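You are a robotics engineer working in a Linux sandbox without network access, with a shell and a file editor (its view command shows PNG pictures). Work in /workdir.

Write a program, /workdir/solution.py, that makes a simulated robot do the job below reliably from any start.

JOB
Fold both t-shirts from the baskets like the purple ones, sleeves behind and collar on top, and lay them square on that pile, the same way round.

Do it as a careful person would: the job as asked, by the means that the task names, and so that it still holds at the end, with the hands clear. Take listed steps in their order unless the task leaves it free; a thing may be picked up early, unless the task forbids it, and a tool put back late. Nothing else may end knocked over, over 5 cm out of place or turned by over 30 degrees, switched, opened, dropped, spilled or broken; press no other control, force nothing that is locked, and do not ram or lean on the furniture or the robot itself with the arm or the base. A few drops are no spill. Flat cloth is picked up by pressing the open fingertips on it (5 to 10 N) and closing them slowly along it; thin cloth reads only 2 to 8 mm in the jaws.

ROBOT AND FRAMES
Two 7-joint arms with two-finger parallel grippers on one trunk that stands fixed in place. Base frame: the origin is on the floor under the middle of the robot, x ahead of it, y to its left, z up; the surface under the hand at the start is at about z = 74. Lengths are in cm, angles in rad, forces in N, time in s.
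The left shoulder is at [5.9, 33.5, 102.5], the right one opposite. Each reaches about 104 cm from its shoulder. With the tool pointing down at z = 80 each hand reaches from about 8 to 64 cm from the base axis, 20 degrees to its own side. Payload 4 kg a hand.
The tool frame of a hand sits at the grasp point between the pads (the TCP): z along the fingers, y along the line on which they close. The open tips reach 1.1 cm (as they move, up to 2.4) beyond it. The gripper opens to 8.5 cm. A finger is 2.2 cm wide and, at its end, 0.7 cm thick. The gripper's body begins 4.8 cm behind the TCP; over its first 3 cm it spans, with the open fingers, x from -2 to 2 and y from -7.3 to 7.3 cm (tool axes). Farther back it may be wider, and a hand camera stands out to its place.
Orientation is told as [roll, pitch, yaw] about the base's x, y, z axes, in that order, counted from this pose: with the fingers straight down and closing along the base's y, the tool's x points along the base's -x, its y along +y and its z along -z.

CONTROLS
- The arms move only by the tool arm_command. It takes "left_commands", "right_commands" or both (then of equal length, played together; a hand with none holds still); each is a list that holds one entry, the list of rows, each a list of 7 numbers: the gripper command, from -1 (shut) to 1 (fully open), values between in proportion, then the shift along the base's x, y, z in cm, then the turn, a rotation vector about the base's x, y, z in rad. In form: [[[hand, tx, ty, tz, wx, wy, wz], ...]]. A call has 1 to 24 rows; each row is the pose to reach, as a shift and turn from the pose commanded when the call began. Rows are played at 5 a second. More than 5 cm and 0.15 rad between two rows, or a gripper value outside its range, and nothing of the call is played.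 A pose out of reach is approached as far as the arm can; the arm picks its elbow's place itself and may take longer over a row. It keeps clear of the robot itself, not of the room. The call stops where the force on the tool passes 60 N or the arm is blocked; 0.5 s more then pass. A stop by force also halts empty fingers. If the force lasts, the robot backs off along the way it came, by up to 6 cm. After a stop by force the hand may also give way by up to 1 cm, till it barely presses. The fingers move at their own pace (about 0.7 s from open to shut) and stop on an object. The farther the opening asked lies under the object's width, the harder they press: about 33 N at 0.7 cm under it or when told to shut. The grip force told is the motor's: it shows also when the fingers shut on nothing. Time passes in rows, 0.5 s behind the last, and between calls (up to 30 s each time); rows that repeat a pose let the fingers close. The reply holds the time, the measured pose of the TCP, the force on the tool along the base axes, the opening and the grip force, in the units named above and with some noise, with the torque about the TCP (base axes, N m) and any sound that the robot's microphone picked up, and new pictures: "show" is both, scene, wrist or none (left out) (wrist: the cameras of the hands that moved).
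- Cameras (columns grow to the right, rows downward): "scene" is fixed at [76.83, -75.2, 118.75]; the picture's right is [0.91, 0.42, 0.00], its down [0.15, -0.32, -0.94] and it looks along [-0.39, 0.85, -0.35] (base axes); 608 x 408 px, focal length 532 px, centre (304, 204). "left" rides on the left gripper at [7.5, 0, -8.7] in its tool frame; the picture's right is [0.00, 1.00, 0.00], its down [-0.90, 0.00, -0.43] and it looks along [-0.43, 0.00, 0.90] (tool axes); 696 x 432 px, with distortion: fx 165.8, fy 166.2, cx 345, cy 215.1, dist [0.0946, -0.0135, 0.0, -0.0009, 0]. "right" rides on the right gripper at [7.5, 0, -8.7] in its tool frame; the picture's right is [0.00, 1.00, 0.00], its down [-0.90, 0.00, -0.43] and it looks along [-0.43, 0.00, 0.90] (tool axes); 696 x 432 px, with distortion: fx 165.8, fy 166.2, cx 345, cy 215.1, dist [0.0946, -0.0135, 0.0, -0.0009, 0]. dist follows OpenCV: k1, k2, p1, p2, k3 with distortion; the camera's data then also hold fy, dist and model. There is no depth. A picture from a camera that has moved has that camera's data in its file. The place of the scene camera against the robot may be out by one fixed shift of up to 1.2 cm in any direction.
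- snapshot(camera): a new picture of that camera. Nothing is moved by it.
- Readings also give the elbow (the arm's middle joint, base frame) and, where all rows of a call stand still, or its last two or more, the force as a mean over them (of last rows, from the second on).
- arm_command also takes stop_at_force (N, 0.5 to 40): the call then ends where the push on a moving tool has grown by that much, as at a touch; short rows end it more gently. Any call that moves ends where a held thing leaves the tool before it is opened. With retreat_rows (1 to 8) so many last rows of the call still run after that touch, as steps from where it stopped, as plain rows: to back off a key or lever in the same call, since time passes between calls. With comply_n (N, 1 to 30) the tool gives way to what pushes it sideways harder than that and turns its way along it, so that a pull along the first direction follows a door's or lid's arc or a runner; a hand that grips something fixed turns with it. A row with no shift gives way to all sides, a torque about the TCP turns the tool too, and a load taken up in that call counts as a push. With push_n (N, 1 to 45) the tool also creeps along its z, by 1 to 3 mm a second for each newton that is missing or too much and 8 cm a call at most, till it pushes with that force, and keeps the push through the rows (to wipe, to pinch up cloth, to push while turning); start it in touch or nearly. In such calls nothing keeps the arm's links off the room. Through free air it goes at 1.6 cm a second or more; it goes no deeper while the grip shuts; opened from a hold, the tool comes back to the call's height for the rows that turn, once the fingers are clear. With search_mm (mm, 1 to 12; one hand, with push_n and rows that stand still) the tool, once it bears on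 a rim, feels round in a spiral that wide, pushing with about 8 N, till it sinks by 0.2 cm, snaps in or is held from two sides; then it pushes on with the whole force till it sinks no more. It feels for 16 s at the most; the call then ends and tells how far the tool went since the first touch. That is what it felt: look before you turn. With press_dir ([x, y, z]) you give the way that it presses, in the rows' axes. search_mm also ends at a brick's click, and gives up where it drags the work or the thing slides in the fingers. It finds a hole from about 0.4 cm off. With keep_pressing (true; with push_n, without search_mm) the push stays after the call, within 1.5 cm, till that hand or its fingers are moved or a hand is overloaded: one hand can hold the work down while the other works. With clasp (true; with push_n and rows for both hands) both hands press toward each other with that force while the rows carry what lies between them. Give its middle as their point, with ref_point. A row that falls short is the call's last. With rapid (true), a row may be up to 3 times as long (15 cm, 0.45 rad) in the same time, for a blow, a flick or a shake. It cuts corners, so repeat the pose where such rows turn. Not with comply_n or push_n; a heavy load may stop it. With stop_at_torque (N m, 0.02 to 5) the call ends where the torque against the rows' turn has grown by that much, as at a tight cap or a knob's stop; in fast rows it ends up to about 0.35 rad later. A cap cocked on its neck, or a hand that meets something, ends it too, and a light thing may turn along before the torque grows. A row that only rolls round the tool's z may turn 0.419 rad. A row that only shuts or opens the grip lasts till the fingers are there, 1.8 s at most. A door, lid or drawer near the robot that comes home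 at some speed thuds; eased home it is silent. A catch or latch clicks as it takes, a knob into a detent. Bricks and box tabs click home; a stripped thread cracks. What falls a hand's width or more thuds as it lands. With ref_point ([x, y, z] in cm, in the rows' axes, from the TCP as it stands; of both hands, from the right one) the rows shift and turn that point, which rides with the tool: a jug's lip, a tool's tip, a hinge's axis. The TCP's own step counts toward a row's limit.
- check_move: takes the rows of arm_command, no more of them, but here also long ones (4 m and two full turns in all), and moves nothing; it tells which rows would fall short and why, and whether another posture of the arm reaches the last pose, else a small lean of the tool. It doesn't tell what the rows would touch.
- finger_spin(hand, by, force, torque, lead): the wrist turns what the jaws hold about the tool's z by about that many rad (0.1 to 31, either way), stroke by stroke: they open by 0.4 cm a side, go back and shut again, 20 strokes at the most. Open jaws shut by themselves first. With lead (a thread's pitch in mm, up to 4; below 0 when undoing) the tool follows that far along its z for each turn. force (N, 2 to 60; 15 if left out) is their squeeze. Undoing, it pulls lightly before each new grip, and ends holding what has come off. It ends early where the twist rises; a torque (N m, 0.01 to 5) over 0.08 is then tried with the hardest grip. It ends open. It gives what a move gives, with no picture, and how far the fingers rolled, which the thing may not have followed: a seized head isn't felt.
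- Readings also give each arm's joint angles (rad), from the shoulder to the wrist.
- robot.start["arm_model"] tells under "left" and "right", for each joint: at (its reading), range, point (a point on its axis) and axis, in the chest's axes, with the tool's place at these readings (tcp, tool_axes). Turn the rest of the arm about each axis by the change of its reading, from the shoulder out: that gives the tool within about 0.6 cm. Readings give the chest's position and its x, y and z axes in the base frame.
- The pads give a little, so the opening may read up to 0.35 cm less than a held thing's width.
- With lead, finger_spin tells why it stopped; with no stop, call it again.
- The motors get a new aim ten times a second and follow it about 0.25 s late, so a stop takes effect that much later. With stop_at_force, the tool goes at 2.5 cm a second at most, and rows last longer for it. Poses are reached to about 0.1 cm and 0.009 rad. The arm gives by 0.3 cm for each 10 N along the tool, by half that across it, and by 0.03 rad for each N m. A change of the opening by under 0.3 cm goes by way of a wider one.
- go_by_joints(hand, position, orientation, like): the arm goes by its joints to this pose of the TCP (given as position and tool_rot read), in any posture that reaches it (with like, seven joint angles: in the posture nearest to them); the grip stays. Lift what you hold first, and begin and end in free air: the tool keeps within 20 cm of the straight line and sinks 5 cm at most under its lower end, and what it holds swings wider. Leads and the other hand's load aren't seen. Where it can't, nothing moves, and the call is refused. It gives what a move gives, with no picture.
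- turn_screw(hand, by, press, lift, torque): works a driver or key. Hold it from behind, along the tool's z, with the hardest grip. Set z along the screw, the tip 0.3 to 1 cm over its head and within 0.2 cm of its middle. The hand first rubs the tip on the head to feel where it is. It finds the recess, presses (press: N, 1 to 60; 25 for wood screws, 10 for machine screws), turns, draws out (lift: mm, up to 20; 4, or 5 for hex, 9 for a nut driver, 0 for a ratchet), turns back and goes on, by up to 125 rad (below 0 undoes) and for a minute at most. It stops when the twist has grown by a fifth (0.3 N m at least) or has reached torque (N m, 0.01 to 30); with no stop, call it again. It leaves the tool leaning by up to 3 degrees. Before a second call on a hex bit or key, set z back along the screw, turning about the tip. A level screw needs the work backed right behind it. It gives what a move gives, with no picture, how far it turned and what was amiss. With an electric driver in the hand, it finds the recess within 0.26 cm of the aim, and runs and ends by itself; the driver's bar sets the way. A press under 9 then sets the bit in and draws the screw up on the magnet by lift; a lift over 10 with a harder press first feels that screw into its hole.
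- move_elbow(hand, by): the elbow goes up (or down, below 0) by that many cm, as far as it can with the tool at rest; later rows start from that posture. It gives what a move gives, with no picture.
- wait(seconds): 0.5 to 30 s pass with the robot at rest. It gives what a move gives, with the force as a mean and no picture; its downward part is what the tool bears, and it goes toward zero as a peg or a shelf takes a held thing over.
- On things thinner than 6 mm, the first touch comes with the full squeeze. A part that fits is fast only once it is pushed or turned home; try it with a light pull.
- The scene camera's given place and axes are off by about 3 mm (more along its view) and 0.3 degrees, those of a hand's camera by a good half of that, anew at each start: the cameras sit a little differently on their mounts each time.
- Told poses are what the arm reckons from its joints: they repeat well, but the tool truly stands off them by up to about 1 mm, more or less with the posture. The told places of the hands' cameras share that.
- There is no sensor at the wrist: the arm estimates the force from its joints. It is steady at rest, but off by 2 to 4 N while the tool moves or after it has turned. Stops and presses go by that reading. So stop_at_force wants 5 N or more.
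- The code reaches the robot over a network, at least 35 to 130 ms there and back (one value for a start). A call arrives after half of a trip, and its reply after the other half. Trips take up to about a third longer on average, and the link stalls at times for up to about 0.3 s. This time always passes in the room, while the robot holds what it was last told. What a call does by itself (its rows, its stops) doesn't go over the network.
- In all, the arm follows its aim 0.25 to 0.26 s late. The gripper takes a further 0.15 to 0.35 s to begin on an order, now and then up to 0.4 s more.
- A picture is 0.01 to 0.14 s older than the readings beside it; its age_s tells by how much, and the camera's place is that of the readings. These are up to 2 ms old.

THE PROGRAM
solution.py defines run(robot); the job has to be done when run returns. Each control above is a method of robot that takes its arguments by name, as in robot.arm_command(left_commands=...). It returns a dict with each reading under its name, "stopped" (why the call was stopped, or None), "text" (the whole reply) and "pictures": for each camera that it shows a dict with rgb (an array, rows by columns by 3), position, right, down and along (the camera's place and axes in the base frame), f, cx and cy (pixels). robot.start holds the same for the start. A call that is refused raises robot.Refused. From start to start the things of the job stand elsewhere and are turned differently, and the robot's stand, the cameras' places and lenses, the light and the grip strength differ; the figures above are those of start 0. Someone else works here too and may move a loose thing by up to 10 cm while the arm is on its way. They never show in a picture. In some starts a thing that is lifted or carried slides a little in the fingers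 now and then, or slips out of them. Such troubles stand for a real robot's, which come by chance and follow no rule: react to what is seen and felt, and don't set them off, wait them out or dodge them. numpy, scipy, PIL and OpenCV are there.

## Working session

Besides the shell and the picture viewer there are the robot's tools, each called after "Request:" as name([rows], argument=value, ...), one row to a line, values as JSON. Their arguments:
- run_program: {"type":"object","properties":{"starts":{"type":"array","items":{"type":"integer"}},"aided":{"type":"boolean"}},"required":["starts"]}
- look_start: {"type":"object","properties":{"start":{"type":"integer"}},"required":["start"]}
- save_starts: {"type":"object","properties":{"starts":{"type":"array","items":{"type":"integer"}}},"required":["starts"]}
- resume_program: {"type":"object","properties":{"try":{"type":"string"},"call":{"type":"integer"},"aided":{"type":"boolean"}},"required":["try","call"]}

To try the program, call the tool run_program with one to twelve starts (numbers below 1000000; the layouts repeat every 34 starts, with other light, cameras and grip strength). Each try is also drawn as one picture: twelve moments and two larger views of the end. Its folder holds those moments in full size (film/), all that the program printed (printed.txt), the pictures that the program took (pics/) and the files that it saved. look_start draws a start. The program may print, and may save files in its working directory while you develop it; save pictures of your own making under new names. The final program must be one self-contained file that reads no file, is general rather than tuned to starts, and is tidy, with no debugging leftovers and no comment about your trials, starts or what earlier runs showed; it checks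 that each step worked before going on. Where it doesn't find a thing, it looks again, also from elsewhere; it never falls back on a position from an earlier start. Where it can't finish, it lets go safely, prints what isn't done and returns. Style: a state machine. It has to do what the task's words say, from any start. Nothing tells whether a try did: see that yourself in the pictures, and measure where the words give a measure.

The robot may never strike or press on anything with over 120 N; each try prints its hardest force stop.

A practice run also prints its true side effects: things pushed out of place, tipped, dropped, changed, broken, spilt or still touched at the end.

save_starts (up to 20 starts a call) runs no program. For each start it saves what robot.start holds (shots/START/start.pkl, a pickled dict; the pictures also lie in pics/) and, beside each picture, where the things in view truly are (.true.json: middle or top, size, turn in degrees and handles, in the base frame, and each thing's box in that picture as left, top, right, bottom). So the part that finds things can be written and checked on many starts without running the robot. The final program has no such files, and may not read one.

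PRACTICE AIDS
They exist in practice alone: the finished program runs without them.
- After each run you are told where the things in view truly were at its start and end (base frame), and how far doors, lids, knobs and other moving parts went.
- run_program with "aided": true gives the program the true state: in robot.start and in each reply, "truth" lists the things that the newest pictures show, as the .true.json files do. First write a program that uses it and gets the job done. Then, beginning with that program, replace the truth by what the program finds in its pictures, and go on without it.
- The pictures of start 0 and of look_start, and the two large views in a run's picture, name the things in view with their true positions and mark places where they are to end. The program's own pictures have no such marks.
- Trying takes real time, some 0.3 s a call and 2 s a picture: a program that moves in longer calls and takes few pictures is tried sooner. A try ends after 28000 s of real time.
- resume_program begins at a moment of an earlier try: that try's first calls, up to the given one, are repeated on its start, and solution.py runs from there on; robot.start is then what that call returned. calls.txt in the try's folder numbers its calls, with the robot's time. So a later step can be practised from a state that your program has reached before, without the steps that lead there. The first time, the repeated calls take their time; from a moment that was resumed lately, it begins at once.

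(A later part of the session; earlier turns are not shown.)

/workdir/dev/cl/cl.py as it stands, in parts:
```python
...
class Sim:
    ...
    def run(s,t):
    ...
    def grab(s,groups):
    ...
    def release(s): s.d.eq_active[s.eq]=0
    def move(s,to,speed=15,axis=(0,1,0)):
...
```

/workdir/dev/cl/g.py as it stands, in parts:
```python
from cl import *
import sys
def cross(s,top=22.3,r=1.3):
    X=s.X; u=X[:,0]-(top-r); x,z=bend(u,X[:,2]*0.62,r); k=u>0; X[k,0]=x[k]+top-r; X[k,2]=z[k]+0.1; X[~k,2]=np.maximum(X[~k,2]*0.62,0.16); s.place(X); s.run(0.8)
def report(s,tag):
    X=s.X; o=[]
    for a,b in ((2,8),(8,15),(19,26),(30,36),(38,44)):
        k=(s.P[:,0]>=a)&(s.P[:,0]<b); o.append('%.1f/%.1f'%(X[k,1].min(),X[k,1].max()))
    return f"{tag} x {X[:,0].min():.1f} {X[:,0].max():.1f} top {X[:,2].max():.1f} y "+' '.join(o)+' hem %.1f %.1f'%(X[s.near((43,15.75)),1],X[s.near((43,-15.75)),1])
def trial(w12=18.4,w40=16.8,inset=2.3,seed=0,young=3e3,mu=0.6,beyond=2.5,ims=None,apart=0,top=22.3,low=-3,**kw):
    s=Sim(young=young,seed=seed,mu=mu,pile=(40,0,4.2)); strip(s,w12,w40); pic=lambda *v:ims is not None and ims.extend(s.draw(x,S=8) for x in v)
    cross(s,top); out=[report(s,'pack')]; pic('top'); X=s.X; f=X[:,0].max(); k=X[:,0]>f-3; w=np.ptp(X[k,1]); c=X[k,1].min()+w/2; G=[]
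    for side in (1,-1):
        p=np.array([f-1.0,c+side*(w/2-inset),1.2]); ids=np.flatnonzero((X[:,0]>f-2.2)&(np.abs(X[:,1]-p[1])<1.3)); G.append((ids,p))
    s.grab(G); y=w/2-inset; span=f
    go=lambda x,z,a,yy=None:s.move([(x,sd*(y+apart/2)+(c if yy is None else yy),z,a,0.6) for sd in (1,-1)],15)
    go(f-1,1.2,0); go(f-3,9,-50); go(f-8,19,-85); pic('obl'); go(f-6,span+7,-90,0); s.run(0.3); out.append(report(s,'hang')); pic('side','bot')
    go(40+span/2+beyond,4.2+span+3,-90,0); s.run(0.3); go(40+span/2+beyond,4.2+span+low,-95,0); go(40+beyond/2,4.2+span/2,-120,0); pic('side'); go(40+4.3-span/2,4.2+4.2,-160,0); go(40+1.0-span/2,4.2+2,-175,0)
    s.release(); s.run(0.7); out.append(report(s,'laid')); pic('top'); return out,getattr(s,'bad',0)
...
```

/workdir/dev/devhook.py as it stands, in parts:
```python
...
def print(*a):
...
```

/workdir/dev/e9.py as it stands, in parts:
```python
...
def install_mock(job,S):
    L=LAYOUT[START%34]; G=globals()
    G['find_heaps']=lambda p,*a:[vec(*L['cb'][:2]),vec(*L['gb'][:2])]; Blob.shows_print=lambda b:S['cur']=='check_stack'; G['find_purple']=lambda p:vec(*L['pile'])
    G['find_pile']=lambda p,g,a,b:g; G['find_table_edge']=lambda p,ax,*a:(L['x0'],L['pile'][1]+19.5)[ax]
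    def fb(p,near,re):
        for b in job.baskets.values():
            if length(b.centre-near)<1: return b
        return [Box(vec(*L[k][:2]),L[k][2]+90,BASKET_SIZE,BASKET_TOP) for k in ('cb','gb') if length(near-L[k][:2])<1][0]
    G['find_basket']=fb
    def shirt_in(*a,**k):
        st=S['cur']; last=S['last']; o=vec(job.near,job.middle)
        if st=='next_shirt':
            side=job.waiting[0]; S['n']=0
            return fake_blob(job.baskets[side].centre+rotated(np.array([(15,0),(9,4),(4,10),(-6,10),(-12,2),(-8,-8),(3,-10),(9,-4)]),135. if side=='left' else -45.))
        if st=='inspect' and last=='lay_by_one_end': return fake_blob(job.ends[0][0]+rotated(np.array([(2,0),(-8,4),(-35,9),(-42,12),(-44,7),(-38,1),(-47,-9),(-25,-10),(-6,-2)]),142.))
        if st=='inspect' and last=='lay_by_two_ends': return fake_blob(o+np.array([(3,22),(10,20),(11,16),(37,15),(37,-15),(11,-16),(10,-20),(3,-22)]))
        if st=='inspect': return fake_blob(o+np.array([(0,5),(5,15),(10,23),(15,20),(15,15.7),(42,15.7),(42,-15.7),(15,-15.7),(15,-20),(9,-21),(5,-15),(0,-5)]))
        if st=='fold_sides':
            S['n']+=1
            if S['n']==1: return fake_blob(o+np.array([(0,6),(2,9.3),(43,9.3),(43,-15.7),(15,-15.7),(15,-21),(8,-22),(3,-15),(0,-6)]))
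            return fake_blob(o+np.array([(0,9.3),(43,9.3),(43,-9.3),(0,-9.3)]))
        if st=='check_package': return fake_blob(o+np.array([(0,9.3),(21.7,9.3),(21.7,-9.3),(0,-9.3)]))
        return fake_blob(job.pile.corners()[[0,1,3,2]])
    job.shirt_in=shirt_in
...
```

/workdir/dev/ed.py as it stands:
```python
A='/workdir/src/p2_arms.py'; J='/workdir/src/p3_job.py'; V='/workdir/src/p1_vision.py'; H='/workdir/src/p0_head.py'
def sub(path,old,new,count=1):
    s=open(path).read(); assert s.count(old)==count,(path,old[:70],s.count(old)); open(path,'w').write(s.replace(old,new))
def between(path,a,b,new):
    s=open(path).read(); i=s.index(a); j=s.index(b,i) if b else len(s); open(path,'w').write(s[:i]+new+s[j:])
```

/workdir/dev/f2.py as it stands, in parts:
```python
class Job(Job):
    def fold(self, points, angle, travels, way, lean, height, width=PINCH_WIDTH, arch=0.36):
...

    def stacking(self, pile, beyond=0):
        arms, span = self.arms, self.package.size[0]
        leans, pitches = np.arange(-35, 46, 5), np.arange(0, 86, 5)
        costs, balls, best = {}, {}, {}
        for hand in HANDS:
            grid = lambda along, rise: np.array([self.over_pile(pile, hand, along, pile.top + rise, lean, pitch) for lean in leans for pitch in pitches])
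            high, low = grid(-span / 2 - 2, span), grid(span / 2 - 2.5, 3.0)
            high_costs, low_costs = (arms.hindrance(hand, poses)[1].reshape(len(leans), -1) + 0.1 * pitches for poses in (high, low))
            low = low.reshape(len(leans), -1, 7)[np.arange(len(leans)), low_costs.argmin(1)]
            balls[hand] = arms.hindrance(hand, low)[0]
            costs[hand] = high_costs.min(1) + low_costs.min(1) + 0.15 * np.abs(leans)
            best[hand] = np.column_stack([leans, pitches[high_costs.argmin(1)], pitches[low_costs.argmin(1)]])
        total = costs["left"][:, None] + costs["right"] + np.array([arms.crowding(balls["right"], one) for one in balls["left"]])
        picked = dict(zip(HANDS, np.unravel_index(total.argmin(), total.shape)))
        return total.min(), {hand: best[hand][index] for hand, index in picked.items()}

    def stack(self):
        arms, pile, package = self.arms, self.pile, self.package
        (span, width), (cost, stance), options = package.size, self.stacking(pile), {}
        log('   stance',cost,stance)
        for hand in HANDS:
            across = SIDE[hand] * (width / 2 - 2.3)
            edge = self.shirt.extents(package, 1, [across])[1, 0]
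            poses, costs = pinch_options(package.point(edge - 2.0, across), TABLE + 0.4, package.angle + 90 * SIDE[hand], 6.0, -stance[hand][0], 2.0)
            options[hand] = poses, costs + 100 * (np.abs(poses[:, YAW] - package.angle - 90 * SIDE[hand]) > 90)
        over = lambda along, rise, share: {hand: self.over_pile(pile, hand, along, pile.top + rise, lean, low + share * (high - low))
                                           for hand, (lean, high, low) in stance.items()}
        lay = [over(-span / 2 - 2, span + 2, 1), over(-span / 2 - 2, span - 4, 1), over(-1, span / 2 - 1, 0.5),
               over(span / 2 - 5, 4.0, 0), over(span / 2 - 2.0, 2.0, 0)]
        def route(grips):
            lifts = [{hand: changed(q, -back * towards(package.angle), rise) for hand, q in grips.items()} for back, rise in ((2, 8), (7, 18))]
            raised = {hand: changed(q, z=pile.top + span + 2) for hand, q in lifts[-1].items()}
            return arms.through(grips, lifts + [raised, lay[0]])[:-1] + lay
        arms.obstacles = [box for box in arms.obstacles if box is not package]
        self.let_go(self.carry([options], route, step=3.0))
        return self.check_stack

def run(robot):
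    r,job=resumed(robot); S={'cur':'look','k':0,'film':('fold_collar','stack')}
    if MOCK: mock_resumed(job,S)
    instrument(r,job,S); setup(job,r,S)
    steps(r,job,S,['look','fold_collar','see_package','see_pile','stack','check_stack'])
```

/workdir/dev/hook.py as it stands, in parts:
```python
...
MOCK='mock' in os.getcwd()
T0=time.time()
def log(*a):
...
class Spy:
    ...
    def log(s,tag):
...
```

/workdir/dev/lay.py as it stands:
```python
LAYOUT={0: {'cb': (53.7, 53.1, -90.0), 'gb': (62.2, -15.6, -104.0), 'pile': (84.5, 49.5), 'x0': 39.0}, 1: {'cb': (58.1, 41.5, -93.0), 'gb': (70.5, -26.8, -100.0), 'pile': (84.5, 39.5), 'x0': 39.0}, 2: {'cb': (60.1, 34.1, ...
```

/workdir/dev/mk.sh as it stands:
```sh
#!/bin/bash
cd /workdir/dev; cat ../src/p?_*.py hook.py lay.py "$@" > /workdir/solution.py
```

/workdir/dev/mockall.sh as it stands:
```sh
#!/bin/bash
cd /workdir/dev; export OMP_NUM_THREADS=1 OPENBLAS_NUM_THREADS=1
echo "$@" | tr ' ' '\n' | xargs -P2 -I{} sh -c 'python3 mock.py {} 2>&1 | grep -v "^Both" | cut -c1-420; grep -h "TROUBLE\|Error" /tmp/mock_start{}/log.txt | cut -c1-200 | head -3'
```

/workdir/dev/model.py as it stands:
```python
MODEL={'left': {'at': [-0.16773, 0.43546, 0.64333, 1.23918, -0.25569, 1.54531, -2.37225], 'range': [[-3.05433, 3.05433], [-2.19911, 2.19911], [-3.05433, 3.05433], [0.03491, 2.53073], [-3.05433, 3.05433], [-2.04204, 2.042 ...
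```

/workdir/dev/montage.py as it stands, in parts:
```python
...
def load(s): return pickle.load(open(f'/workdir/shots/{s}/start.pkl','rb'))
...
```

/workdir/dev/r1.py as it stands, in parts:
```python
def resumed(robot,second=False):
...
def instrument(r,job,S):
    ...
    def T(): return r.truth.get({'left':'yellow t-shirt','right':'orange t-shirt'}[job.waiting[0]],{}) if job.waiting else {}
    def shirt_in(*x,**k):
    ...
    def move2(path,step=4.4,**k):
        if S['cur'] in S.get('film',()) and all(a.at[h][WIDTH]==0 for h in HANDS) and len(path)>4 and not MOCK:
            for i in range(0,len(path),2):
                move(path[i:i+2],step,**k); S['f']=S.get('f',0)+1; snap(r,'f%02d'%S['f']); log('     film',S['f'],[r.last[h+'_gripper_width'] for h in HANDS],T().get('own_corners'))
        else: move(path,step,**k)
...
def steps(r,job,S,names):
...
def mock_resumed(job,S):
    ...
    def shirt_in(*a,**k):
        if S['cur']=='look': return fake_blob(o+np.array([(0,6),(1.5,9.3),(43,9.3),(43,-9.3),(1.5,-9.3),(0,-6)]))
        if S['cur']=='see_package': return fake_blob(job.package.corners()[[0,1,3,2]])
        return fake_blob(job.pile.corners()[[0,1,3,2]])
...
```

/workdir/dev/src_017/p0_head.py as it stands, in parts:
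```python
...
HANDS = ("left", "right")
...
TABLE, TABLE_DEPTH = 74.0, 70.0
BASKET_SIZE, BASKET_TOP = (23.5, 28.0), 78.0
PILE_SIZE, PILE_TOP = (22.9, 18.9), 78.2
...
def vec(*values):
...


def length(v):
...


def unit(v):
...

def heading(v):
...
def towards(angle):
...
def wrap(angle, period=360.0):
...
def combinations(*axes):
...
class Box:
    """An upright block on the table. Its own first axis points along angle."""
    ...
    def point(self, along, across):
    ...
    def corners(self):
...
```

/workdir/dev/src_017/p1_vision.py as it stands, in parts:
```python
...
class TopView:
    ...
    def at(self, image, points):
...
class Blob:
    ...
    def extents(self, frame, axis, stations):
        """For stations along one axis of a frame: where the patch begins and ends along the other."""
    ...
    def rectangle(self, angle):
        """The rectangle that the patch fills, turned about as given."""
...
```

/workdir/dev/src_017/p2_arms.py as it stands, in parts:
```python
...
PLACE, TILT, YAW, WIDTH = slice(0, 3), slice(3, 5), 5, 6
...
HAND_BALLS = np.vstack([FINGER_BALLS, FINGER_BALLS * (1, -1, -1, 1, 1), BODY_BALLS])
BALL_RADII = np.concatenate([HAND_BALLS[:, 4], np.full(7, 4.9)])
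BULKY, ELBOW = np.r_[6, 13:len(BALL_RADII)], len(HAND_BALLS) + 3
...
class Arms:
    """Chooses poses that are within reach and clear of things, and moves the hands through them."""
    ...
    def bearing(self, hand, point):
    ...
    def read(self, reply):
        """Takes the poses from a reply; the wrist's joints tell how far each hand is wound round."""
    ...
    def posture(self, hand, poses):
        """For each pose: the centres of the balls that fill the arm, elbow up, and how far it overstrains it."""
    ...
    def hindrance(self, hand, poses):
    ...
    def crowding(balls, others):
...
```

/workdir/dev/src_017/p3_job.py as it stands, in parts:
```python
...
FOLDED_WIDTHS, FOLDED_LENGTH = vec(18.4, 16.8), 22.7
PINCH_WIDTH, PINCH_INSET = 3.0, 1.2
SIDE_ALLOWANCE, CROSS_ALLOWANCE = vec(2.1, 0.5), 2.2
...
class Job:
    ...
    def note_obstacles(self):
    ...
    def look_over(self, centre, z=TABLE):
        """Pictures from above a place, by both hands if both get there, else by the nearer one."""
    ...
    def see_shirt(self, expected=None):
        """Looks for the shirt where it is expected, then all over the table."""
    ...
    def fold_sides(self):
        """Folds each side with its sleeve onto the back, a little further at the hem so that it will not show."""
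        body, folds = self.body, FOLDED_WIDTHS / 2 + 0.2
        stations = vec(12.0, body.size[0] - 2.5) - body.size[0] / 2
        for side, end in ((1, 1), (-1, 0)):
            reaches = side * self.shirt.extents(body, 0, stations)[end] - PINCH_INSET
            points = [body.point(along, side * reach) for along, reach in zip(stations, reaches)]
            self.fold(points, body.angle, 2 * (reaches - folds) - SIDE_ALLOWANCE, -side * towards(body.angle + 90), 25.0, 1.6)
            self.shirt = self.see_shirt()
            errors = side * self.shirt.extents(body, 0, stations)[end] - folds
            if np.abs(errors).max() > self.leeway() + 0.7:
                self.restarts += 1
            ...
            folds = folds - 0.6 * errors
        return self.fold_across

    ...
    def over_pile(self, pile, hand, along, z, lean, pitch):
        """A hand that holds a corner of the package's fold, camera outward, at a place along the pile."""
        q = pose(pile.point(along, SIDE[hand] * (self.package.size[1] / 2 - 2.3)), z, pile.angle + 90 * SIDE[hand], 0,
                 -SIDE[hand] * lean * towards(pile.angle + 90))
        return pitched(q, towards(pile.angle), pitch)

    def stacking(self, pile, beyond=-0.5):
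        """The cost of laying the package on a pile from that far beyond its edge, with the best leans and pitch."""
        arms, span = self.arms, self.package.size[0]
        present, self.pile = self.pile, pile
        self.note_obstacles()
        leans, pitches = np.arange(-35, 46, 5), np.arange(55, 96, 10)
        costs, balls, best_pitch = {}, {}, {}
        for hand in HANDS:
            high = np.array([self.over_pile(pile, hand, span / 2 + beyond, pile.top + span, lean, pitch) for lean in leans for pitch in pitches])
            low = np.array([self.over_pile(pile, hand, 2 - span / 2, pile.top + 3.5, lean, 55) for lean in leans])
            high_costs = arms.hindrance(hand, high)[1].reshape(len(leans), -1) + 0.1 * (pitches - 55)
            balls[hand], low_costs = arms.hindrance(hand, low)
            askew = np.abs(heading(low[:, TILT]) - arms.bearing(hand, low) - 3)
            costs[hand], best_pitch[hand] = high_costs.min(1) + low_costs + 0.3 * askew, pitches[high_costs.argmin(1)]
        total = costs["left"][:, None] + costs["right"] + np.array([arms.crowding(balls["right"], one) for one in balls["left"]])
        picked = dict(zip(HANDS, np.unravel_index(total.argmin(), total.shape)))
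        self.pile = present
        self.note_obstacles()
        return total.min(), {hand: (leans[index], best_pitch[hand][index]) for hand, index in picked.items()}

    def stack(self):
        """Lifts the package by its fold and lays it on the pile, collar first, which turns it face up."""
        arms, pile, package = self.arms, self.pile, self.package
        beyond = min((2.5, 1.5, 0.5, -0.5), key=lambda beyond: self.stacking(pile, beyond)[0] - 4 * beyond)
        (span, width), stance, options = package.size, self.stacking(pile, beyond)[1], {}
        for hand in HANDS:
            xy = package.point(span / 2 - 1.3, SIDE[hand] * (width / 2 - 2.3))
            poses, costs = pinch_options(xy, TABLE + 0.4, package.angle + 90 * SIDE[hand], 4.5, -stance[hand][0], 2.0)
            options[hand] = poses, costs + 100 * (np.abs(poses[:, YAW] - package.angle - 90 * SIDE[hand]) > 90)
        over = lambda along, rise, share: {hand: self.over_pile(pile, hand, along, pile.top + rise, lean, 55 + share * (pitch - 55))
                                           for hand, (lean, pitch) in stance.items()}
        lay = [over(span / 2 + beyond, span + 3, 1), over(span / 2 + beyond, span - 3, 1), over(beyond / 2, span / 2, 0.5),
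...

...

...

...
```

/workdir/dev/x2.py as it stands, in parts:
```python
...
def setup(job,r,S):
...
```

View /workdir/view/a.jpg

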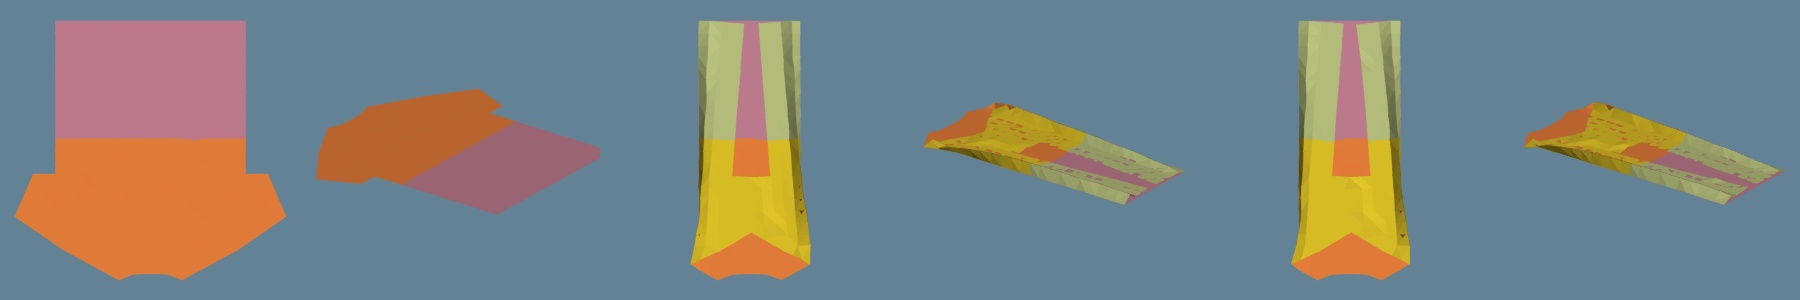

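```bash
cd /workdir/dev/cl; python - <<'EOF'
s=open('g.py').read()
a=s.index("def cross"); b=s.index("def report")
s=s[:a]+'''def cross(s,top=22.3,cuff=0):
    X=s.X; e=X[:,0].max(); k=X[:,0]>e-2; G=[]; lo,hi=X[k,1].min(),X[k,1].max()
    for y in (hi-1.2,lo+1.2):
        p=np.array([e-0.6,y,0.7]); G.append((np.flatnonzero((X[:,0]>e-1.2)&(np.abs(X[:,1]-y)<1.7)),p))
    s.grab(G); tr=2*(e-0.6-top)+0.5
    for t in np.pi*np.arange(1,7)/6: s.move([(p[0]-tr*(1-np.cos(t))/2,p[1],0.7+1.5*t/np.pi+0.3*tr*np.sin(t),-np.degrees(t),0.5) for _,p in G],20)
    s.release(); s.run(0.5)
'''+s[b:]
s=s.replace("    X=s.X; o=[]","    X=s.X; o=[]; VERB and print(tag,round(s.d.time,1),round(time.time()-T0),getattr(s,'bad',0),s.d.ncon,flush=True)").replace("import sys","import sys\nVERB=__name__=='__main__'; T0=time.time()")
s=s.replace("s=Sim(young=young,","s=Sim(h=2.6,dt=0.003,young=young,").replace("    cross(s,top);","    report(s,'strip'); cross(s,top);")
open('g.py','w').write(s)
EOF
export OMP_NUM_THREADS=1; (timeout 200 python g.py 3e3 & timeout 200 python g.py 1e4; wait) > /tmp/o.txt 2>&1; grep -v WARN /tmp/o.txt| grep .; python -c "
import cv2,numpy as np; cv2.imwrite('/workdir/view/a.jpg',np.vstack([cv2.imread('/tmp/g%s.png'%k) for k in ('3e3','1e4')]))" 2>&1 | tail -1
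```

```text
strip 0.8 1 25 405
strip 0.8 2 35 408
pack 3.7 6 205 289
pack 3.7 7 349 343
hang 6.0 10 544 23
hang 6.0 13 921 65
laid 11.7 18 922 327
['pack x 0.9 21.5 top 4.1 y -16.3/20.6 -18.3/24.4 -14.1/16.5 -16.2/13.1 -15.7/13.1 hem 13.1 -15.3', 'hang x 4.5 28.4 top 29.2 y -22.1/-1.5 -19.6/1.8 -17.5/-3.7 -20.6/-4.7 -22.4/-9.3 hem -12.9 -21.5', 'laid x 29.2 55.4 top 9.5 y -27.0/-12.0 -27.5/-6.9 -17.4/-2.9 -22.1/-8.8 -28.4/-15.6 hem -21.8 -28.4'] 922 17.907877445220947
laid 8.5 106 6871 0
['pack x -2.1 19.8 top 7.8 y -7.0/14.1 -8.5/13.7 -11.3/11.6 -13.0/13.5 -14.4/11.1 hem 7.2 -14.4', 'hang x 9.0 19.0 top 27.7 y -8.7/13.4 -11.1/12.4 -9.9/11.3 -11.6/12.4 -11.5/13.2 hem 12.8 -11.4', 'laid x 39.1 53.8 top 24.4 y -11.5/13.5 -11.4/12.6 -12.8/10.9 -11.6/12.5 -8.6/13.5 hem 13.4 -7.6'] 6871 106.47744154930115
```

```bash
cd /workdir; rm -rf dev/cl; python - <<'EOF'
import sys; sys.path.insert(0,'/workdir/dev')
from ed import *
sub(J,"SIDE[hand] * (self.package.size[1] / 2 - 2.3)), z","SIDE[hand] * FOLD_GRIP), z")
sub(J,"SIDE[hand] * (width / 2 - 2.3))","SIDE[hand] * FOLD_GRIP)")
sub(J,"(span, width), stance, options = package.size, self.stacking(pile, beyond)[1], {}","span, stance, options = package.size[0], self.stacking(pile, beyond)[1], {}")
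sub(J,"PINCH_WIDTH, PINCH_INSET = 3.0, 1.2","PINCH_WIDTH, PINCH_INSET, FOLD_GRIP = 3.0, 1.2, 4.0")
EOF
cat > dev/g1.py <<'EOF'

class Job(Job):
    def look(self): self.shirt=self.see_shirt()
    def fold_across(self):
        strip = self.shirt.rectangle(self.body.angle)
        collar = self.shirt.extents(strip, 1, np.arange(-7.0, 7.1, 2.0))[0].min()
        along = strip.size[0] / 2 - 1.2
        sides = self.shirt.extents(strip, 0, [along - 1])[:, 0] + vec(1, -1) * 3.0
        travel = 2 * (along - collar - FOLDED_LENGTH) - CROSS_ALLOWANCE
        log('  travel',travel)
        self.fold([strip.point(along, across) for across in sides], strip.angle+90, [travel] * 2, -towards(strip.angle), 35.0, 3.0)
        self.package = Box(strip.point(collar + FOLDED_LENGTH / 2, 0), strip.angle, PILE_SIZE, TABLE + 4.5)
    def see_package(self):
        place = self.package
        self.shirt = self.shirt_in(self.look_over(place.centre, TABLE - 8), place.centre, 70, TABLE + 1.2)
        self.package = replace(self.shirt.rectangle(place.angle), top=place.top)
def run(robot):
    r,job=resumed(robot); S={'cur':'look','k':0,'film':('stack',)}
    if MOCK: mock_resumed(job,S)
    instrument(r,job,S); setup(job,r,S)
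    steps(r,job,S,['look','fold_across','see_package','see_pile','stack','check_stack'])
EOF
sed -i 's/for h in HANDS) and len(path)>4/for h in HANDS) and all(q[WIDTH]==0 for q in path[0].values()) and len(path)>4/' dev/r1.py
dev/mk.sh e9.py x2.py model.py r1.py g1.py; dev/mockall.sh 4; grep -v TRUTH /tmp/mock_start4/log.txt | cut -c1-250
```

```text
4 t 54 calls 20 j2 {} gbj 4 ['call 16: arms close', 'call 17: arms close'] wall {}
start keys ['left_position', 'pictures', 'arm_model']
[look] #0 t=0.0 real=0 | [51.7, 32.6, 101.0] F[0.0, 0.0, 0.0] w8.53 | [45.2, -8.4, 106.5] F[0.0, 0.0, 0.0] w8.53
   -> None
[fold_across] #5 t=8.1 real=1 | [43.0, 6.6, 111.2] F[0, 0, 0] w8.5 | [43.1, -15.3, 111.2] F[0, 0, 0] w8.5
  travel 36.00000000000002
   grips {'left': [72, 2, 74, 0, -12, 90, 3], 'right': [72, -11, 74, 0, 0, -90, 3]} end {'left': [36, 2, 77, 16, -13, 86, 0], 'right': [36, -11, 77, 22, -8, -90, 0]}
   -> None
[see_package] #11 t=20.2 real=2 | [35.2, 2.4, 87.0] F[0, 0, 0] w3.5 | [35.0, -10.3, 86.7] F[0, 0, 0] w3.5
   -> None
[see_pile] #14 t=23.2 real=3 | [35.4, 6.6, 103.2] F[0, 0, 0] w8.5 | [40.7, -15.4, 104.2] F[0, 0, 0] w8.5
   -> None
[stack] #18 t=27.5 real=3 | [43.3, 39.7, 106.3] F[0, 0, 0] w8.5 | [42.4, 9.5, 105.9] F[0, 0, 0] w8.5
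   grips {'left': [52, 0, 75, 0, 18, 90, 4], 'right': [52, -8, 75, 0, 45, -90, 4]} end {'left': [60, 38, 80, 49, 35, 106, 0], 'right': [60, 30, 80, 42, 51, -66, 0]}
   -> check_stack
[check_stack] #25 t=46.5 real=5 | [55.6, 37.5, 89.3] F[0, 0, 0] w3.5 | [55.7, 28.7, 88.6] F[0, 0, 0] w3.5
   -> next_shirt
[end] #30 t=54.0 real=5 | [63.5, 42.2, 107.5] F[0, 0, 0] w8.5 | [55.5, 16.8, 106.5] F[0, 0, 0] w8.5
```

```bash
cd /workdir; grep -n "arms close" -B8 dev/mock.py | cut -c1-220; cat > dev/v25.py <<'EOF'
# gaps between the arms (my ball model) at calls that fell short, and the least gaps at calls that did not
import pickle,glob,re,sys,numpy as np
exec(''.join(open(f).read() for f in sorted(glob.glob('/workdir/src/p[012]_*.py')))); exec(open('/workdir/dev/model.py').read())
class R: pass
def chain(model,j):
    P,A=np.array(model['point']),unit(np.array(model['axis'])); T,s,C=np.eye(3),np.zeros(3),[]
    for p,sp in zip(P,Rotation.from_rotvec(A*(np.array(j)-model['at'])[:,None]).as_matrix()):
        C.append(T@p+s); T,s=T@sp,s+T@(p-sp@p)
    return np.array(C)+(0,0,102.48)
out=[]
for pre in sys.argv[1:]:
  for d in sorted(glob.glob(f'/workdir/runs/{pre}_start*')):
    try: rec=pickle.load(open(d+'/rec.pkl','rb'))
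    except Exception: continue
    st=[(int(m.group(2)),m.group(1)) for m in re.finditer(r'^\[(\w+)\] #(\d+)',open(d+'/log.txt').read(),re.M)]
    for n,k,kw,rep in rec:
        if k!='arm_command': continue
        r=R(); r.start=dict(rep,arm_model=MODEL); a=Arms(r); B={}
        for h in HANDS:
            q=a.at[h].copy(); q[6]=rep[h+'_gripper_width']; b=a.posture(h,q[None])[0][0]; sh=a.shoulder[h]; el=np.array(rep[h+'_elbow']); wr=b[len(HAND_BALLS)-2]
            b[len(HAND_BALLS):]=[sh+(el-sh)*p for p in (.4,.6,.8,1)]+[el+(wr-el)*p for p in (.25,.5,.75)]; B[h]=b
        G=length(B['left'][BULKY,None]-B['right'][BULKY])-BALL_RADII[BULKY,None]-BALL_RADII[BULKY]; i,j=np.unravel_index(G.argmin(),G.shape)
        sh=[l for l in rep['text'].split('\n') if 'short' in l or 'clear' in l]
        out.append((round(G.min(),1),d[-3:],n,[x for x in st if x[0]<n][-1][1],int(BULKY[i]),int(BULKY[j]),(sh[0][:170] if sh else '')))
out.sort()
for o in out[:28]: print(*o)
print('...'); 
for o in out[28:]:
    if o[-1]: print(*o)
EOF
python dev/v25.py 016 017 018 | head -70
```

```text
50-              h+'_gripper_width':round(max(0.4,4.25*(1+s.g[h])),2),h+'_finger_force':20 if s.g[h]<-0.9 else 0,h+'_elbow':P[3].round(1).tolist(),h+'_joint angles':a.j.round(3).tolist()})
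51-        return r
52-    def segs(s,h):
53-        p,R,P,Z=s.arm[h].fk(s.arm[h].j)
54-        return [(P[1],P[3],5),(P[3],P[5],4.7),(P[5],p-12*R[:,2],4.7),(p-12*R[:,2],p-2*R[:,2],3.5),(p+R@[7.5,0,-8.7],p+R@[5,0,-12],2.2)]
55-    def check(s):
56-        L,Rr=s.segs('left'),s.segs('right')
57-        d=min(segd(a,b,c,e)-r-q for a,b,r in L for c,e,q in Rr)
58:        if d<2: s.warn.add(f'call {s.n}: arms close')
-1.0 480 196 check_stack 24 15 left hand out of reach, approached as far as the arm can: row 6 (row 6: the arm would meet the other arm; short by 1.0 cm and 0.105 rad)
-0.9 480 197 recover 24 15 left hand out of reach, approached as far as the arm can: row 4 (row 4: the arm would meet the other arm; short by 0.8 cm and 0.0 rad)
-0.8 480 198 recover 24 15 left hand out of reach, approached as far as the arm can: row 5 (row 5: the arm would meet the other arm; short by 2.1 cm and 0.0 rad)
-0.3 480 199 recover 24 15 
0.9 480 193 stack 24 17 
1.0 480 195 recover 24 17 
1.9 476 56 fold_sides 22 25 
2.7 442 57 fold_sides 23 17 
2.7 454 56 fold_sides 23 17 
2.7 460 59 fold_sides 23 17 
2.7 480 177 fold_across 22 22 
2.7 485 174 fold_sides 17 23 
2.9 485 175 fold_sides 17 23 
2.9 501 71 fold_across 6 13 
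3.0 460 60 fold_sides 23 17 
3.0 480 178 fold_across 6 13 
3.0 485 176 fold_sides 25 21 
3.0 501 72 fold_across 6 13 
3.0 508 57 fold_sides 22 17 
3.1 494 57 fold_sides 22 25 
3.1 501 75 fold_across 6 13 
3.2 480 84 fold_sides 17 23 
3.2 480 174 fold_across 6 13 
3.2 480 175 fold_across 6 13 
3.2 492 55 fold_sides 21 25 
3.3 454 55 fold_sides 23 17 
3.3 480 83 fold_sides 17 23 
3.3 480 85 fold_sides 17 23 
...
7.4 478 75 fold_sides 6 13 left hand out of reach, approached as far as the arm can: row 13 (row 13: joint 6, 7 at its end (1 is at the shoulder); short by 1.0 cm and 0.035 rad)
11.3 494 128 stack 14 14 right hand out of reach, approached as far as the arm can: row 2 (row 2: the arm is stretched; short by 1.3 cm and 0.035 rad)
```

```bash
cd /workdir; grep -h -B2 -A1 "TROUBLE" runs/017_start{478,501,494}/log.txt | cut -c1-330; cp solution.py /tmp/sol_g1.py; python dev/v25.py 017 >/dev/null; sed -i 's/if d<2: s.warn.add(f.call {s.n}: arms close.)/if d<1: s.warn.add(f"call {s.n}: arms close {d:.0f}")/' dev/mock.py; dev/mockall.sh 4
```

```text
   seen 14 c[68.5 -9.5] area 1105 rect [41.1 26.1] a9.0 c[69.6 -8.9] over 5.7 print False | top 78.4 open 0.73 neck [48.1, -5.6, 74.2]
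   grips {'left': [58, -28, 75, 12, -34, -70, 3], 'right': [87, -19, 74, 27, 0, 0, 3]} end {'left': [58, -8, 76, 12, -34, -70, 0], 'right': [87, -9, 76, 36, -15, 6, 0]}
TROUBLE fold_sides Trouble('a hand fell short of its pose') [[59, -29, 78, 12, -35, -71, 3], [87, -19, 76, 27, 0, 0, 3]]
[recover] #194 t=446.0 real=4097 | [58.0, -27.6, 79.4] F[-2.9, 4.6, 17.7] w3.19 | [86.3, -18.9, 77.7] F[-1.0, -1.5, -1.6] w3.05
TROUBLE recover Trouble('a hand fell short of its pose') [[58, -29, 83, 11, -37, -70, 4], [87, -19, 83, 27, 0, 0, 4]]
[recover] #195 t=449.2 real=4107 | [57.9, -27.1, 85.0] F[3.0, 2.0, -0.3] w3.53 | [86.4, -18.9, 85.2] F[-0.9, -0.7, 0.2] w3.53
--
   seen 14 c[62.4 -0.5] area 1097 rect [42.2 25.6] a2.9 c[63.3  0.1] over 4.6 print False | top 77.3 open 0.72 neck [42.4, 3.7, 74.2]
   grips {'left': [81, -10, 75, 28, -11, -22, 3], 'right': [52, -15, 74, 0, 0, -2, 3]} end {'left': [82, -5, 76, 17, -68, -18, 0], 'right': [52, 2, 76, 0, -22, -2, 0]}
TROUBLE fold_sides Trouble('a hand fell short of its pose') [[81, -5, 82, 16, -68, -18, 4], [52, 2, 83, 2, -20, -2, 4]]
[recover] #185 t=425.4 real=3853 | [80.8, -2.6, 83.3] F[3.2, -0.7, -4.9] w3.47 | [52.2, 2.4, 84.9] F[-1.7, -0.2, -1.3] w3.54
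--
   grips {'left': [74, 21, 75, 0, -15, 89, 4], 'right': [74, 7, 75, 1, 30, -91, 4]} end {'left': [87, 12, 80, 55, -10, 90, 0], 'right': [89, -1, 80, 52, 19, -77, 0]}
   !! 128 arm_command None ['right hand out of reach, approached as far as the arm can: row 2 (row 2: the arm is stretched; short by 1.3 cm and 0.035 rad)']
TROUBLE stack Trouble('a hand fell short of its pose') [[106, 15, 103, 85, -12, 83, 0], [107, 2, 103, 79, 26, -74, 0]]
[recover] #128 t=284.1 real=2904 | [103.7, 15.0, 102.8] F[0.4, 0.5, -2.5] w0.4 | [104.3, 0.9, 103.2] F[1.2, 1.2, -2.8] w0.44
4 t 54 calls 20 j2 {} gbj 4 ['call 16: arms close -3', 'call 16: arms close -4', 'call 16: arms close -5', 'call 16: arms close -6', 'call 16: arms close -7', 'call 16: arms close 1', 'call 17: arms close -3', 'call 17: arms close -4', 'call 17: arms close -8'] wall {}
```

```bash
cd /workdir; python - <<'EOF'
import pickle,numpy as np
for s,ns in ((478,range(192,197)),(501,range(181,187))):
    rec=pickle.load(open(f'runs/017_start{s}/rec.pkl','rb'))
    for n,k,kw,rep in rec:
        if n in ns:
            print(s,n,k,{a:(len(b[0]),np.round(b[0][-1],2).tolist()) if a.endswith('commands') else b for a,b in kw.items()})
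            if 'left_position' in rep: print('    ',*[rep['left_'+x] for x in ('position','ft_force','joint angles','elbow')],'|',*[rep['right_'+x] for x in ('position','ft_force','elbow')])
            else: print('   ',rep['text'][:200])
EOF
python -c "
exec(open('/workdir/dev/model.py').read()); print(MODEL['left']['range'])"
```

```text
478 192 snapshot {'camera': 'right'}
    taken
478 193 check_move {'left_commands': (10, [-1.0, -1.21, -12.3, -33.01, -0.29, -0.4, -1.2]), 'right_commands': (10, [-1.0, 26.83, 7.96, -33.21, -0.29, -0.46, 0.08])}
    every row is in reach
478 194 arm_command {'left_commands': (15, [-0.29, -1.32, -32.69, -33.61, -0.29, -0.4, -1.2]), 'right_commands': (15, [-0.29, 27.09, -2.55, -33.53, 0.0, -0.31, -0.0]), 'show': 'none'}
     [58.03, -27.64, 79.41] [-2.9, 4.6, 17.7] [0.651, 1.1, -0.225, 1.1, -0.311, 0.394, 0.792] [36.09, 10.8, 121.71] | [86.32, -18.92, 77.73] [-1.0, -1.5, -1.6] [44.21, -24.81, 118.2]
478 195 arm_command {'left_commands': (6, [-0.18, 0.03, 0.1, 7.43, -0.05, 0.01, -0.01]), 'right_commands': (6, [-0.18, 0.0, 0.0, 7.5, 0.0, 0.0, 0.0]), 'show': 'none'}
     [57.91, -27.08, 84.99] [3.0, 2.0, -0.3] [0.62, 1.016, -0.25, 1.107, -0.311, 0.478, 0.777] [35.4, 12.8, 124.8] | [86.36, -18.93, 85.17] [-0.9, -0.7, 0.2] [42.69, -25.21, 121.5]
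478 196 arm_command {'left_commands': (6, [-0.18, 0.06, 0.09, 7.44, -0.04, 0.02, -0.01]), 'right_commands': (6, [-0.18, 0.0, 0.0, 7.5, 0.0, 0.0, 0.0]), 'show': 'none'}
     [57.97, -26.97, 92.35] [2.0, 1.6, -2.0] [0.586, 0.932, -0.276, 1.061, -0.319, 0.602, 0.75] [34.29, 14.81, 127.69] | [86.36, -18.94, 92.73] [-0.5, -1.8, -0.9] [41.68, -25.6, 123.52]
501 181 arm_command {'left_commands': (16, [-0.29, 26.63, -23.1, -33.61, -0.07, -0.37, -0.37]), 'right_commands': (16, [-0.29, -1.98, -6.22, -33.82, -0.0, 0.16, -0.03]), 'show': 'none'}
     [80.35, -9.95, 77.68] [2.6, -0.4, -0.7] [0.562, 1.293, 0.035, 0.585, 0.082, 0.744, -0.229] [40.6, 11.87, 114.01] | [51.72, -15.15, 77.45] [-1.3, 0.8, -0.6] [33.61, -23.01, 132.6]
501 182 arm_command {'left_commands': (3, [-0.29, 0.0, 0.0, 0.0, 0.0, 0.0, 0.0]), 'right_commands': (3, [-0.29, 0.0, 0.0, 0.0, 0.0, 0.0, 0.0]), 'show': 'none', 'push_n': 7, 'press_dir': [0, 0, -1]}
     [80.34, -9.99, 76.76] [2.9, -1.1, -1.6] [0.562, 1.307, 0.037, 0.586, 0.082, 0.728, -0.232] [40.69, 11.8, 113.42] | [51.78, -15.07, 76.74] [-1.5, -0.4, 4.6] [33.91, -22.88, 132.3]
501 183 arm_command {'left_commands': (1, [-1.0, 0.0, 0.0, 0.0, 0.0, 0.0, 0.0]), 'right_commands': (1, [-1.0, 0.0, 0.0, 0.0, 0.0, 0.0, 0.0]), 'show': 'none', 'push_n': 7, 'press_dir': [0, 0, -1]}
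     [80.53, -10.01, 76.72] [0.9, 1.3, 6.5] [0.564, 1.307, 0.04, 0.595, 0.086, 0.71, -0.236] [40.61, 11.72, 113.41] | [51.79, -14.95, 76.79] [-0.1, 1.7, 6.8] [33.91, -22.88, 132.3]
501 184 arm_command {'left_commands': (12, [-1.0, 0.53, 7.39, 0.25, -0.97, 0.19, -0.21]), 'right_commands': (12, [-1.0, 0.51, 17.57, 1.03, -0.39, 0.0, -0.0]), 'show': 'none'}
     [81.09, -2.77, 77.32] [-0.7, -4.0, 13.3] [-0.098, 1.646, -0.993, 0.606, -0.276, 0.819, 0.74] [47.7, 37.89, 99.91] | [52.25, 2.5, 77.47] [0.9, 0.2, 1.2] [31.51, -4.5, 120.1]
501 185 arm_command {'left_commands': (6, [-0.18, 0.0, -0.0, 7.5, 0.0, 0.0, -0.0]), 'right_commands': (6, [-0.18, -0.09, -0.08, 7.53, 0.04, -0.04, 0.01]), 'show': 'none'}
     [80.85, -2.56, 83.28] [3.2, -0.7, -4.9] [-0.129, 1.552, -0.993, 0.675, -0.295, 0.829, 0.675] [47.62, 39.22, 103.8] | [52.15, 2.38, 84.92] [-1.7, -0.2, -1.3] [29.5, -6.59, 125.31]
501 186 arm_command {'left_commands': (6, [-0.18, 0.0, -0.0, 7.5, -0.0, 0.0, -0.0]), 'right_commands': (6, [-0.18, 0.0, 0.0, 7.5, 0.0, 0.0, -0.0]), 'show': 'none'}
     [80.83, -2.53, 90.87] [3.2, -1.4, -2.0] [-0.14, 1.426, -0.979, 0.716, -0.307, 0.846, 0.578] [47.01, 39.62, 109.01] | [52.17, 2.37, 92.43] [-1.2, 0.7, 2.3] [28.7, -7.8, 127.49]
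[[-3.05433, 3.05433], [-2.19911, 2.19911], [-3.05433, 3.05433], [0.03491, 2.53073], [-3.05433, 3.05433], [-2.04204, 2.04204], [-3.05433, 3.05433]]
```

```bash
cd /workdir; cat > dev/t7.py <<'EOF'
import sys,glob,pickle,numpy as np
exec(''.join(open(f).read() for f in sorted(glob.glob('/workdir/src/p?_*.py')))); exec(open('/workdir/dev/lay.py').read())
np.set_printoptions(linewidth=200,precision=0,suppress=True)
class R: start=pickle.load(open('/workdir/shots/0/start.pkl','rb'))
def make(n):
    job=Job(R); a=job.arms; L=LAYOUT[n]; job.front,job.wall=L['x0'],L['pile'][1]+19.7; job.pile=Box(vec(*L['pile']),0.,PILE_SIZE,PILE_TOP)
    cb=Box(vec(*L['cb'][:2]),wrap(L['cb'][2]+90,180),BASKET_SIZE,BASKET_TOP); a.wall,job.near=job.wall,np.clip(30,job.front+2,job.front+6); job.middle=cb.corners()[:,1].min()-24
    job.baskets={'left':cb,'right':Box(vec(job.front+15,min(L['gb'][1],job.middle-38)),0.,BASKET_SIZE,BASKET_TOP)}
    job.package=Box(vec(job.near+11,job.middle),0.,(22,17.6),TABLE+4.5); job.note_obstacles(); return job
if __name__=='__main__':
    job=make(4); a=job.arms; pile=job.pile; leans=np.arange(-35,46,5)
    for h in HANDS:
        low=np.array([job.over_pile(pile,h,-9,pile.top+3.5,l,55) for l in leans]); print(h,a.hindrance(h,low)[1]); print(heading(low[:,TILT]),a.bearing(h,low)[0])
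    print(job.stacking(pile))
EOF
python dev/t7.py
```

```text
left [   0.    0.   33.  114.  176.  214.  227.  214.  176.  114.   65.  480. 1040. 1619. 2204. 2740. 3235.]
[ 41.  35.  30.  24.  18.  12.   6.   0.  -6. -12. -18. -24. -30. -35. -41. -46. -51.] 5.202947318766743
right [1098.  833.  652.  479.  330.  185.   42.    3.    1.    0.    0.    0.    0.    0.    0.    0.    0.]
[-41. -35. -30. -24. -18. -12.  -6.   0.   6.  12.  18.  24.  30.  35.  41.  46.  51.] 49.7327011932568
(np.float64(47.474356258576194), {'left': (np.int64(-30), np.int64(55)), 'right': (np.int64(45), np.int64(65))})
```

```bash
cd /workdir; python - <<'EOF'
import sys; sys.path.insert(0,'/workdir/dev')
from ed import *
between(J,"    def stacking(self","    def stack(self",'''    def stacking(self, pile, beyond=-0.5):
        """The cost of laying the package on a pile from that far beyond its edge; each hand's lean, first and last pitch."""
        arms, span = self.arms, self.package.size[0]
        present, self.pile = self.pile, pile
        self.note_obstacles()
        leans, pitches = np.arange(-35, 46, 5), np.arange(25, 96, 10)
        stances, total = {hand: [leans] for hand in HANDS}, 0
        for along, rise in ((span / 2 + beyond, span), (2 - span / 2, 3.5)):
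            balls, costs = {}, {}
            for hand in HANDS:
                poses = np.array([self.over_pile(pile, hand, along, pile.top + rise, *angles) for angles in combinations(leans, pitches)])
                filled, hindrance = arms.hindrance(hand, poses)
                askew = np.abs(heading(poses[:, TILT]) - arms.bearing(hand, poses) - 3)
                table = (hindrance + 0.1 * askew).reshape(len(leans), -1) + 0.2 * np.abs(pitches - 55)
                best = table.argmin(1)
                balls[hand], costs[hand] = filled[np.arange(len(leans)) * len(pitches) + best], table.min(1)
                stances[hand].append(pitches[best])
            total += costs["left"][:, None] + costs["right"] + 0.3 * np.array([arms.crowding(balls["right"], one) for one in balls["left"]])
        self.pile = present
        self.note_obstacles()
        picked = np.unravel_index(total.argmin(), total.shape)
        return total.min(), {hand: np.array(stances[hand])[:, index] for hand, index in zip(HANDS, picked)}

''')
sub(J,"lean, 55 + share * (pitch - 55))","lean, last + share * (first - last))")
sub(J,"for hand, (lean, pitch) in stance.items()}","for hand, (lean, first, last) in stance.items()}")
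EOF
cat > dev/t8.py <<'EOF'
from t7 import *
import t7
def gap(a,qs):
    B={h:a.posture(h,qs[h][None])[0][0] for h in HANDS}; G=length(B['left'][BULKY,None]-B['right'][BULKY])-BALL_RADII[BULKY,None]-BALL_RADII[BULKY]; return G.min()
for g in map(float,sys.argv[1:]):
  t7.FOLD_GRIP=g
  for n in (7,4,12,5,0,2,18):
    job=make(n); a=job.arms; o=''
    for y in (30,20,10,0):
        p=replace(job.pile,centre=vec(job.pile.centre[0],y),top=81.2); c,st=job.stacking(p)
        gs=[gap(a,{h:job.over_pile(p,h,al,p.top+r,st[h][0],st[h][k]) for h in HANDS}) for al,r,k in ((10.5,22,1),(-9,3.5,2))]
        o+=f" | y{y} {c:4.0f} {st['left']}{st['right']} gap {gs[0]:.1f} {gs[1]:.1f}"
    print(g,job.front,o)
EOF
cd dev; time python t8.py 6.5 4.0
```

```text
6.5 19.0  | y30    6 [ 0 55 35][40 55 55] gap 14.0 14.3 | y20    6 [ 5 55 35][35 55 55] gap 14.1 14.5 | y10    5 [10 55 35][30 55 55] gap 14.2 14.6 | y0    6 [15 55 45][15 55 45] gap 12.1 12.1
6.5 24.0  | y30    5 [-5 55 35][40 55 55] gap 12.8 13.2 | y20    4 [ 0 55 45][35 55 55] gap 13.0 13.1 | y10    3 [10 55 45][25 55 55] gap 13.2 13.3 | y0    1 [15 55 55][20 55 55] gap 13.2 13.2
6.5 29.0  | y30    3 [-5 55 55][40 65 55] gap 12.9 12.8 | y20    1 [ 0 55 55][30 55 55] gap 12.0 12.0 | y10    1 [10 55 55][25 55 55] gap 13.2 13.2 | y0    1 [15 55 55][20 55 55] gap 13.2 13.2
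6.5 34.0  | y30    8 [-5 55 55][35 65 55] gap 12.0 11.9 | y20    3 [ 0 55 55][30 65 55] gap 12.1 12.0 | y10    1 [10 55 55][25 55 55] gap 13.2 13.2 | y0    1 [15 55 55][20 55 55] gap 13.2 13.2
6.5 39.0  | y30   52 [-5 55 55][35 95 55] gap 12.7 11.9 | y20    7 [ 0 55 55][30 75 55] gap 12.4 12.0 | y10    4 [10 55 55][25 65 55] gap 13.3 13.2 | y0    4 [15 65 55][20 55 55] gap 13.3 13.2
6.5 44.0  | y30  270 [-5 65 55][30 95 55] gap 11.9 10.8 | y20   25 [ 0 65 55][25 95 55] gap 12.0 10.9 | y10   10 [10 65 55][25 75 55] gap 13.3 13.2 | y0    9 [15 75 55][20 75 55] gap 13.2 13.2
6.5 49.0  | y30  495 [-5 75 55][30 95 55] gap 11.3 10.8 | y20  256 [ 0 75 55][25 95 55] gap 11.4 10.9 | y10   59 [ 5 75 55][20 95 55] gap 11.5 11.0 | y0   19 [15 75 55][20 75 55] gap 13.2 13.2
4.0 19.0  | y30    6 [-5 55 35][40 55 55] gap 7.9 8.4 | y20    5 [ 5 55 35][35 55 55] gap 9.1 9.6 | y10    5 [10 55 35][35 55 55] gap 10.2 10.7 | y0    5 [10 55 55][20 55 45] gap 7.1 7.3
4.0 24.0  | y30    5 [-10  55  45][45 55 55] gap 7.8 7.9 | y20    3 [ 5 55 45][35 55 55] gap 9.1 9.3 | y10    2 [ 5 55 55][30 55 55] gap 8.1 8.1 | y0    1 [20 55 55][25 55 55] gap 10.3 10.3
4.0 29.0  | y30    5 [-5 55 55][40 75 55] gap 8.4 7.9 | y20    1 [ 5 55 55][35 55 55] gap 9.1 9.1 | y10    1 [10 55 55][25 55 55] gap 8.2 8.2 | y0    1 [15 55 55][20 55 55] gap 8.2 8.2
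4.0 34.0  | y30    9 [-5 55 55][40 75 55] gap 8.4 7.9 | y20    4 [ 5 55 55][35 65 55] gap 9.3 9.1 | y10    2 [10 55 55][30 55 55] gap 9.2 9.2 | y0    1 [15 55 55][20 55 55] gap 8.2 8.2
4.0 39.0  | y30  121 [-5 55 55][35 95 55] gap 7.9 6.9 | y20    8 [ 5 55 55][30 75 55] gap 8.7 8.1 | y10    5 [10 55 55][25 65 55] gap 8.3 8.2 | y0    5 [15 65 55][20 65 55] gap 8.2 8.2
4.0 44.0  | y30  339 [-5 65 55][35 95 55] gap 7.9 6.9 | y20   83 [ 5 65 55][30 95 55] gap 9.3 8.1 | y10   11 [10 65 55][25 75 55] gap 8.3 8.2 | y0   10 [15 75 55][20 75 55] gap 8.2 8.2
4.0 49.0  | y30  562 [ 0 75 55][30 95 55] gap 7.6 7.0 | y20  313 [ 5 75 55][25 95 55] gap 7.7 7.1 | y10  106 [10 75 55][20 95 55] gap 7.7 7.1 | y0   20 [15 85 55][20 75 55] gap 8.4 8.2
real	0m4.460s
user	0m4.262s
sys	0m0.058s
```

```bash
cd /workdir; dev/mk.sh e9.py x2.py model.py r1.py g1.py; dev/mockall.sh 4; grep grips /tmp/mock_start4/log.txt | cut -c1-250
```

```text
4 t 54 calls 20 j2 {} gbj 4 [] wall {}
   grips {'left': [72, 2, 74, 0, -12, 90, 3], 'right': [72, -11, 74, 0, 0, -90, 3]} end {'left': [36, 2, 77, 16, -13, 86, 0], 'right': [36, -11, 77, 22, -8, -90, 0]}
   grips {'left': [52, 0, 75, 0, 6, 90, 4], 'right': [52, -8, 75, 0, 39, -90, 4]} end {'left': [60, 38, 80, 35, 5, 92, 0], 'right': [60, 30, 80, 45, 46, -69, 0]}
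```

Request:
resume_program(try="017_start480", call=89, aided=true)

```text
start 480: the program ran to its end; ended at 267 s after 37 calls; force stops 0; side effects: none; picture: runs/019_start480/film.png
truly, at the start (base frame, cm): yellow t-shirt middle [39.0, 36.3, 77.0], its own corners (two of the hem, then the upper outer ends) [[37.3, 37.2, 74.5], [40.2, 31.1, 74.5], [42.0, 27.3, 74.9], [33.1, 44.2, 74.5]], the middle of its top edge [38.0, 24.8, 74.5], 24% lying open; orange t-shirt middle [50.0, -33.0, 77.0], its own corners (two of the hem, then the upper outer ends) [[51.6, -34.2, 74.5], [49.4, -27.7, 74.5], [48.1, -23.7, 74.9], [55.0, -41.5, 74.5]], the middle of its top edge [52.3, -21.8, 74.5], 23% lying open; folded purple t-shirt middle [69.5, 34.6, 77.1], turned -89.0 degrees; folded purple t-shirt middle [70.5, 35.0, 75.0], turned -91.0 degrees; cream basket middle [39.6, 34.6, 76.0], turned -95.0 degrees; grey basket middle [49.6, -31.3, 76.0], turned -102.0 degrees
truly, at the end (base frame, cm): yellow t-shirt middle [69.2, 35.4, 79.5], its own corners (two of the hem, then the upper outer ends) [[76.1, 42.5, 78.9], [78.7, 31.9, 78.6], [71.3, 31.6, 79.1], [72.6, 38.3, 79.1]], the middle of its top edge [81.4, 35.6, 77.7], 30% lying open; orange t-shirt middle [40.7, -43.7, 77.0], its own corners (two of the hem, then the upper outer ends) [[42.4, -44.5, 74.5], [39.0, -38.7, 74.5], [36.8, -35.0, 74.9], [47.3, -51.0, 74.5]], the middle of its top edge [40.6, -32.2, 74.5], 24% lying open; folded purple t-shirt middle [69.4, 34.5, 77.1], turned -89.0 degrees; folded purple t-shirt middle [70.5, 35.0, 75.0], turned -91.0 degrees; cream basket middle [39.6, 34.6, 76.0], turned -95.0 degrees
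```

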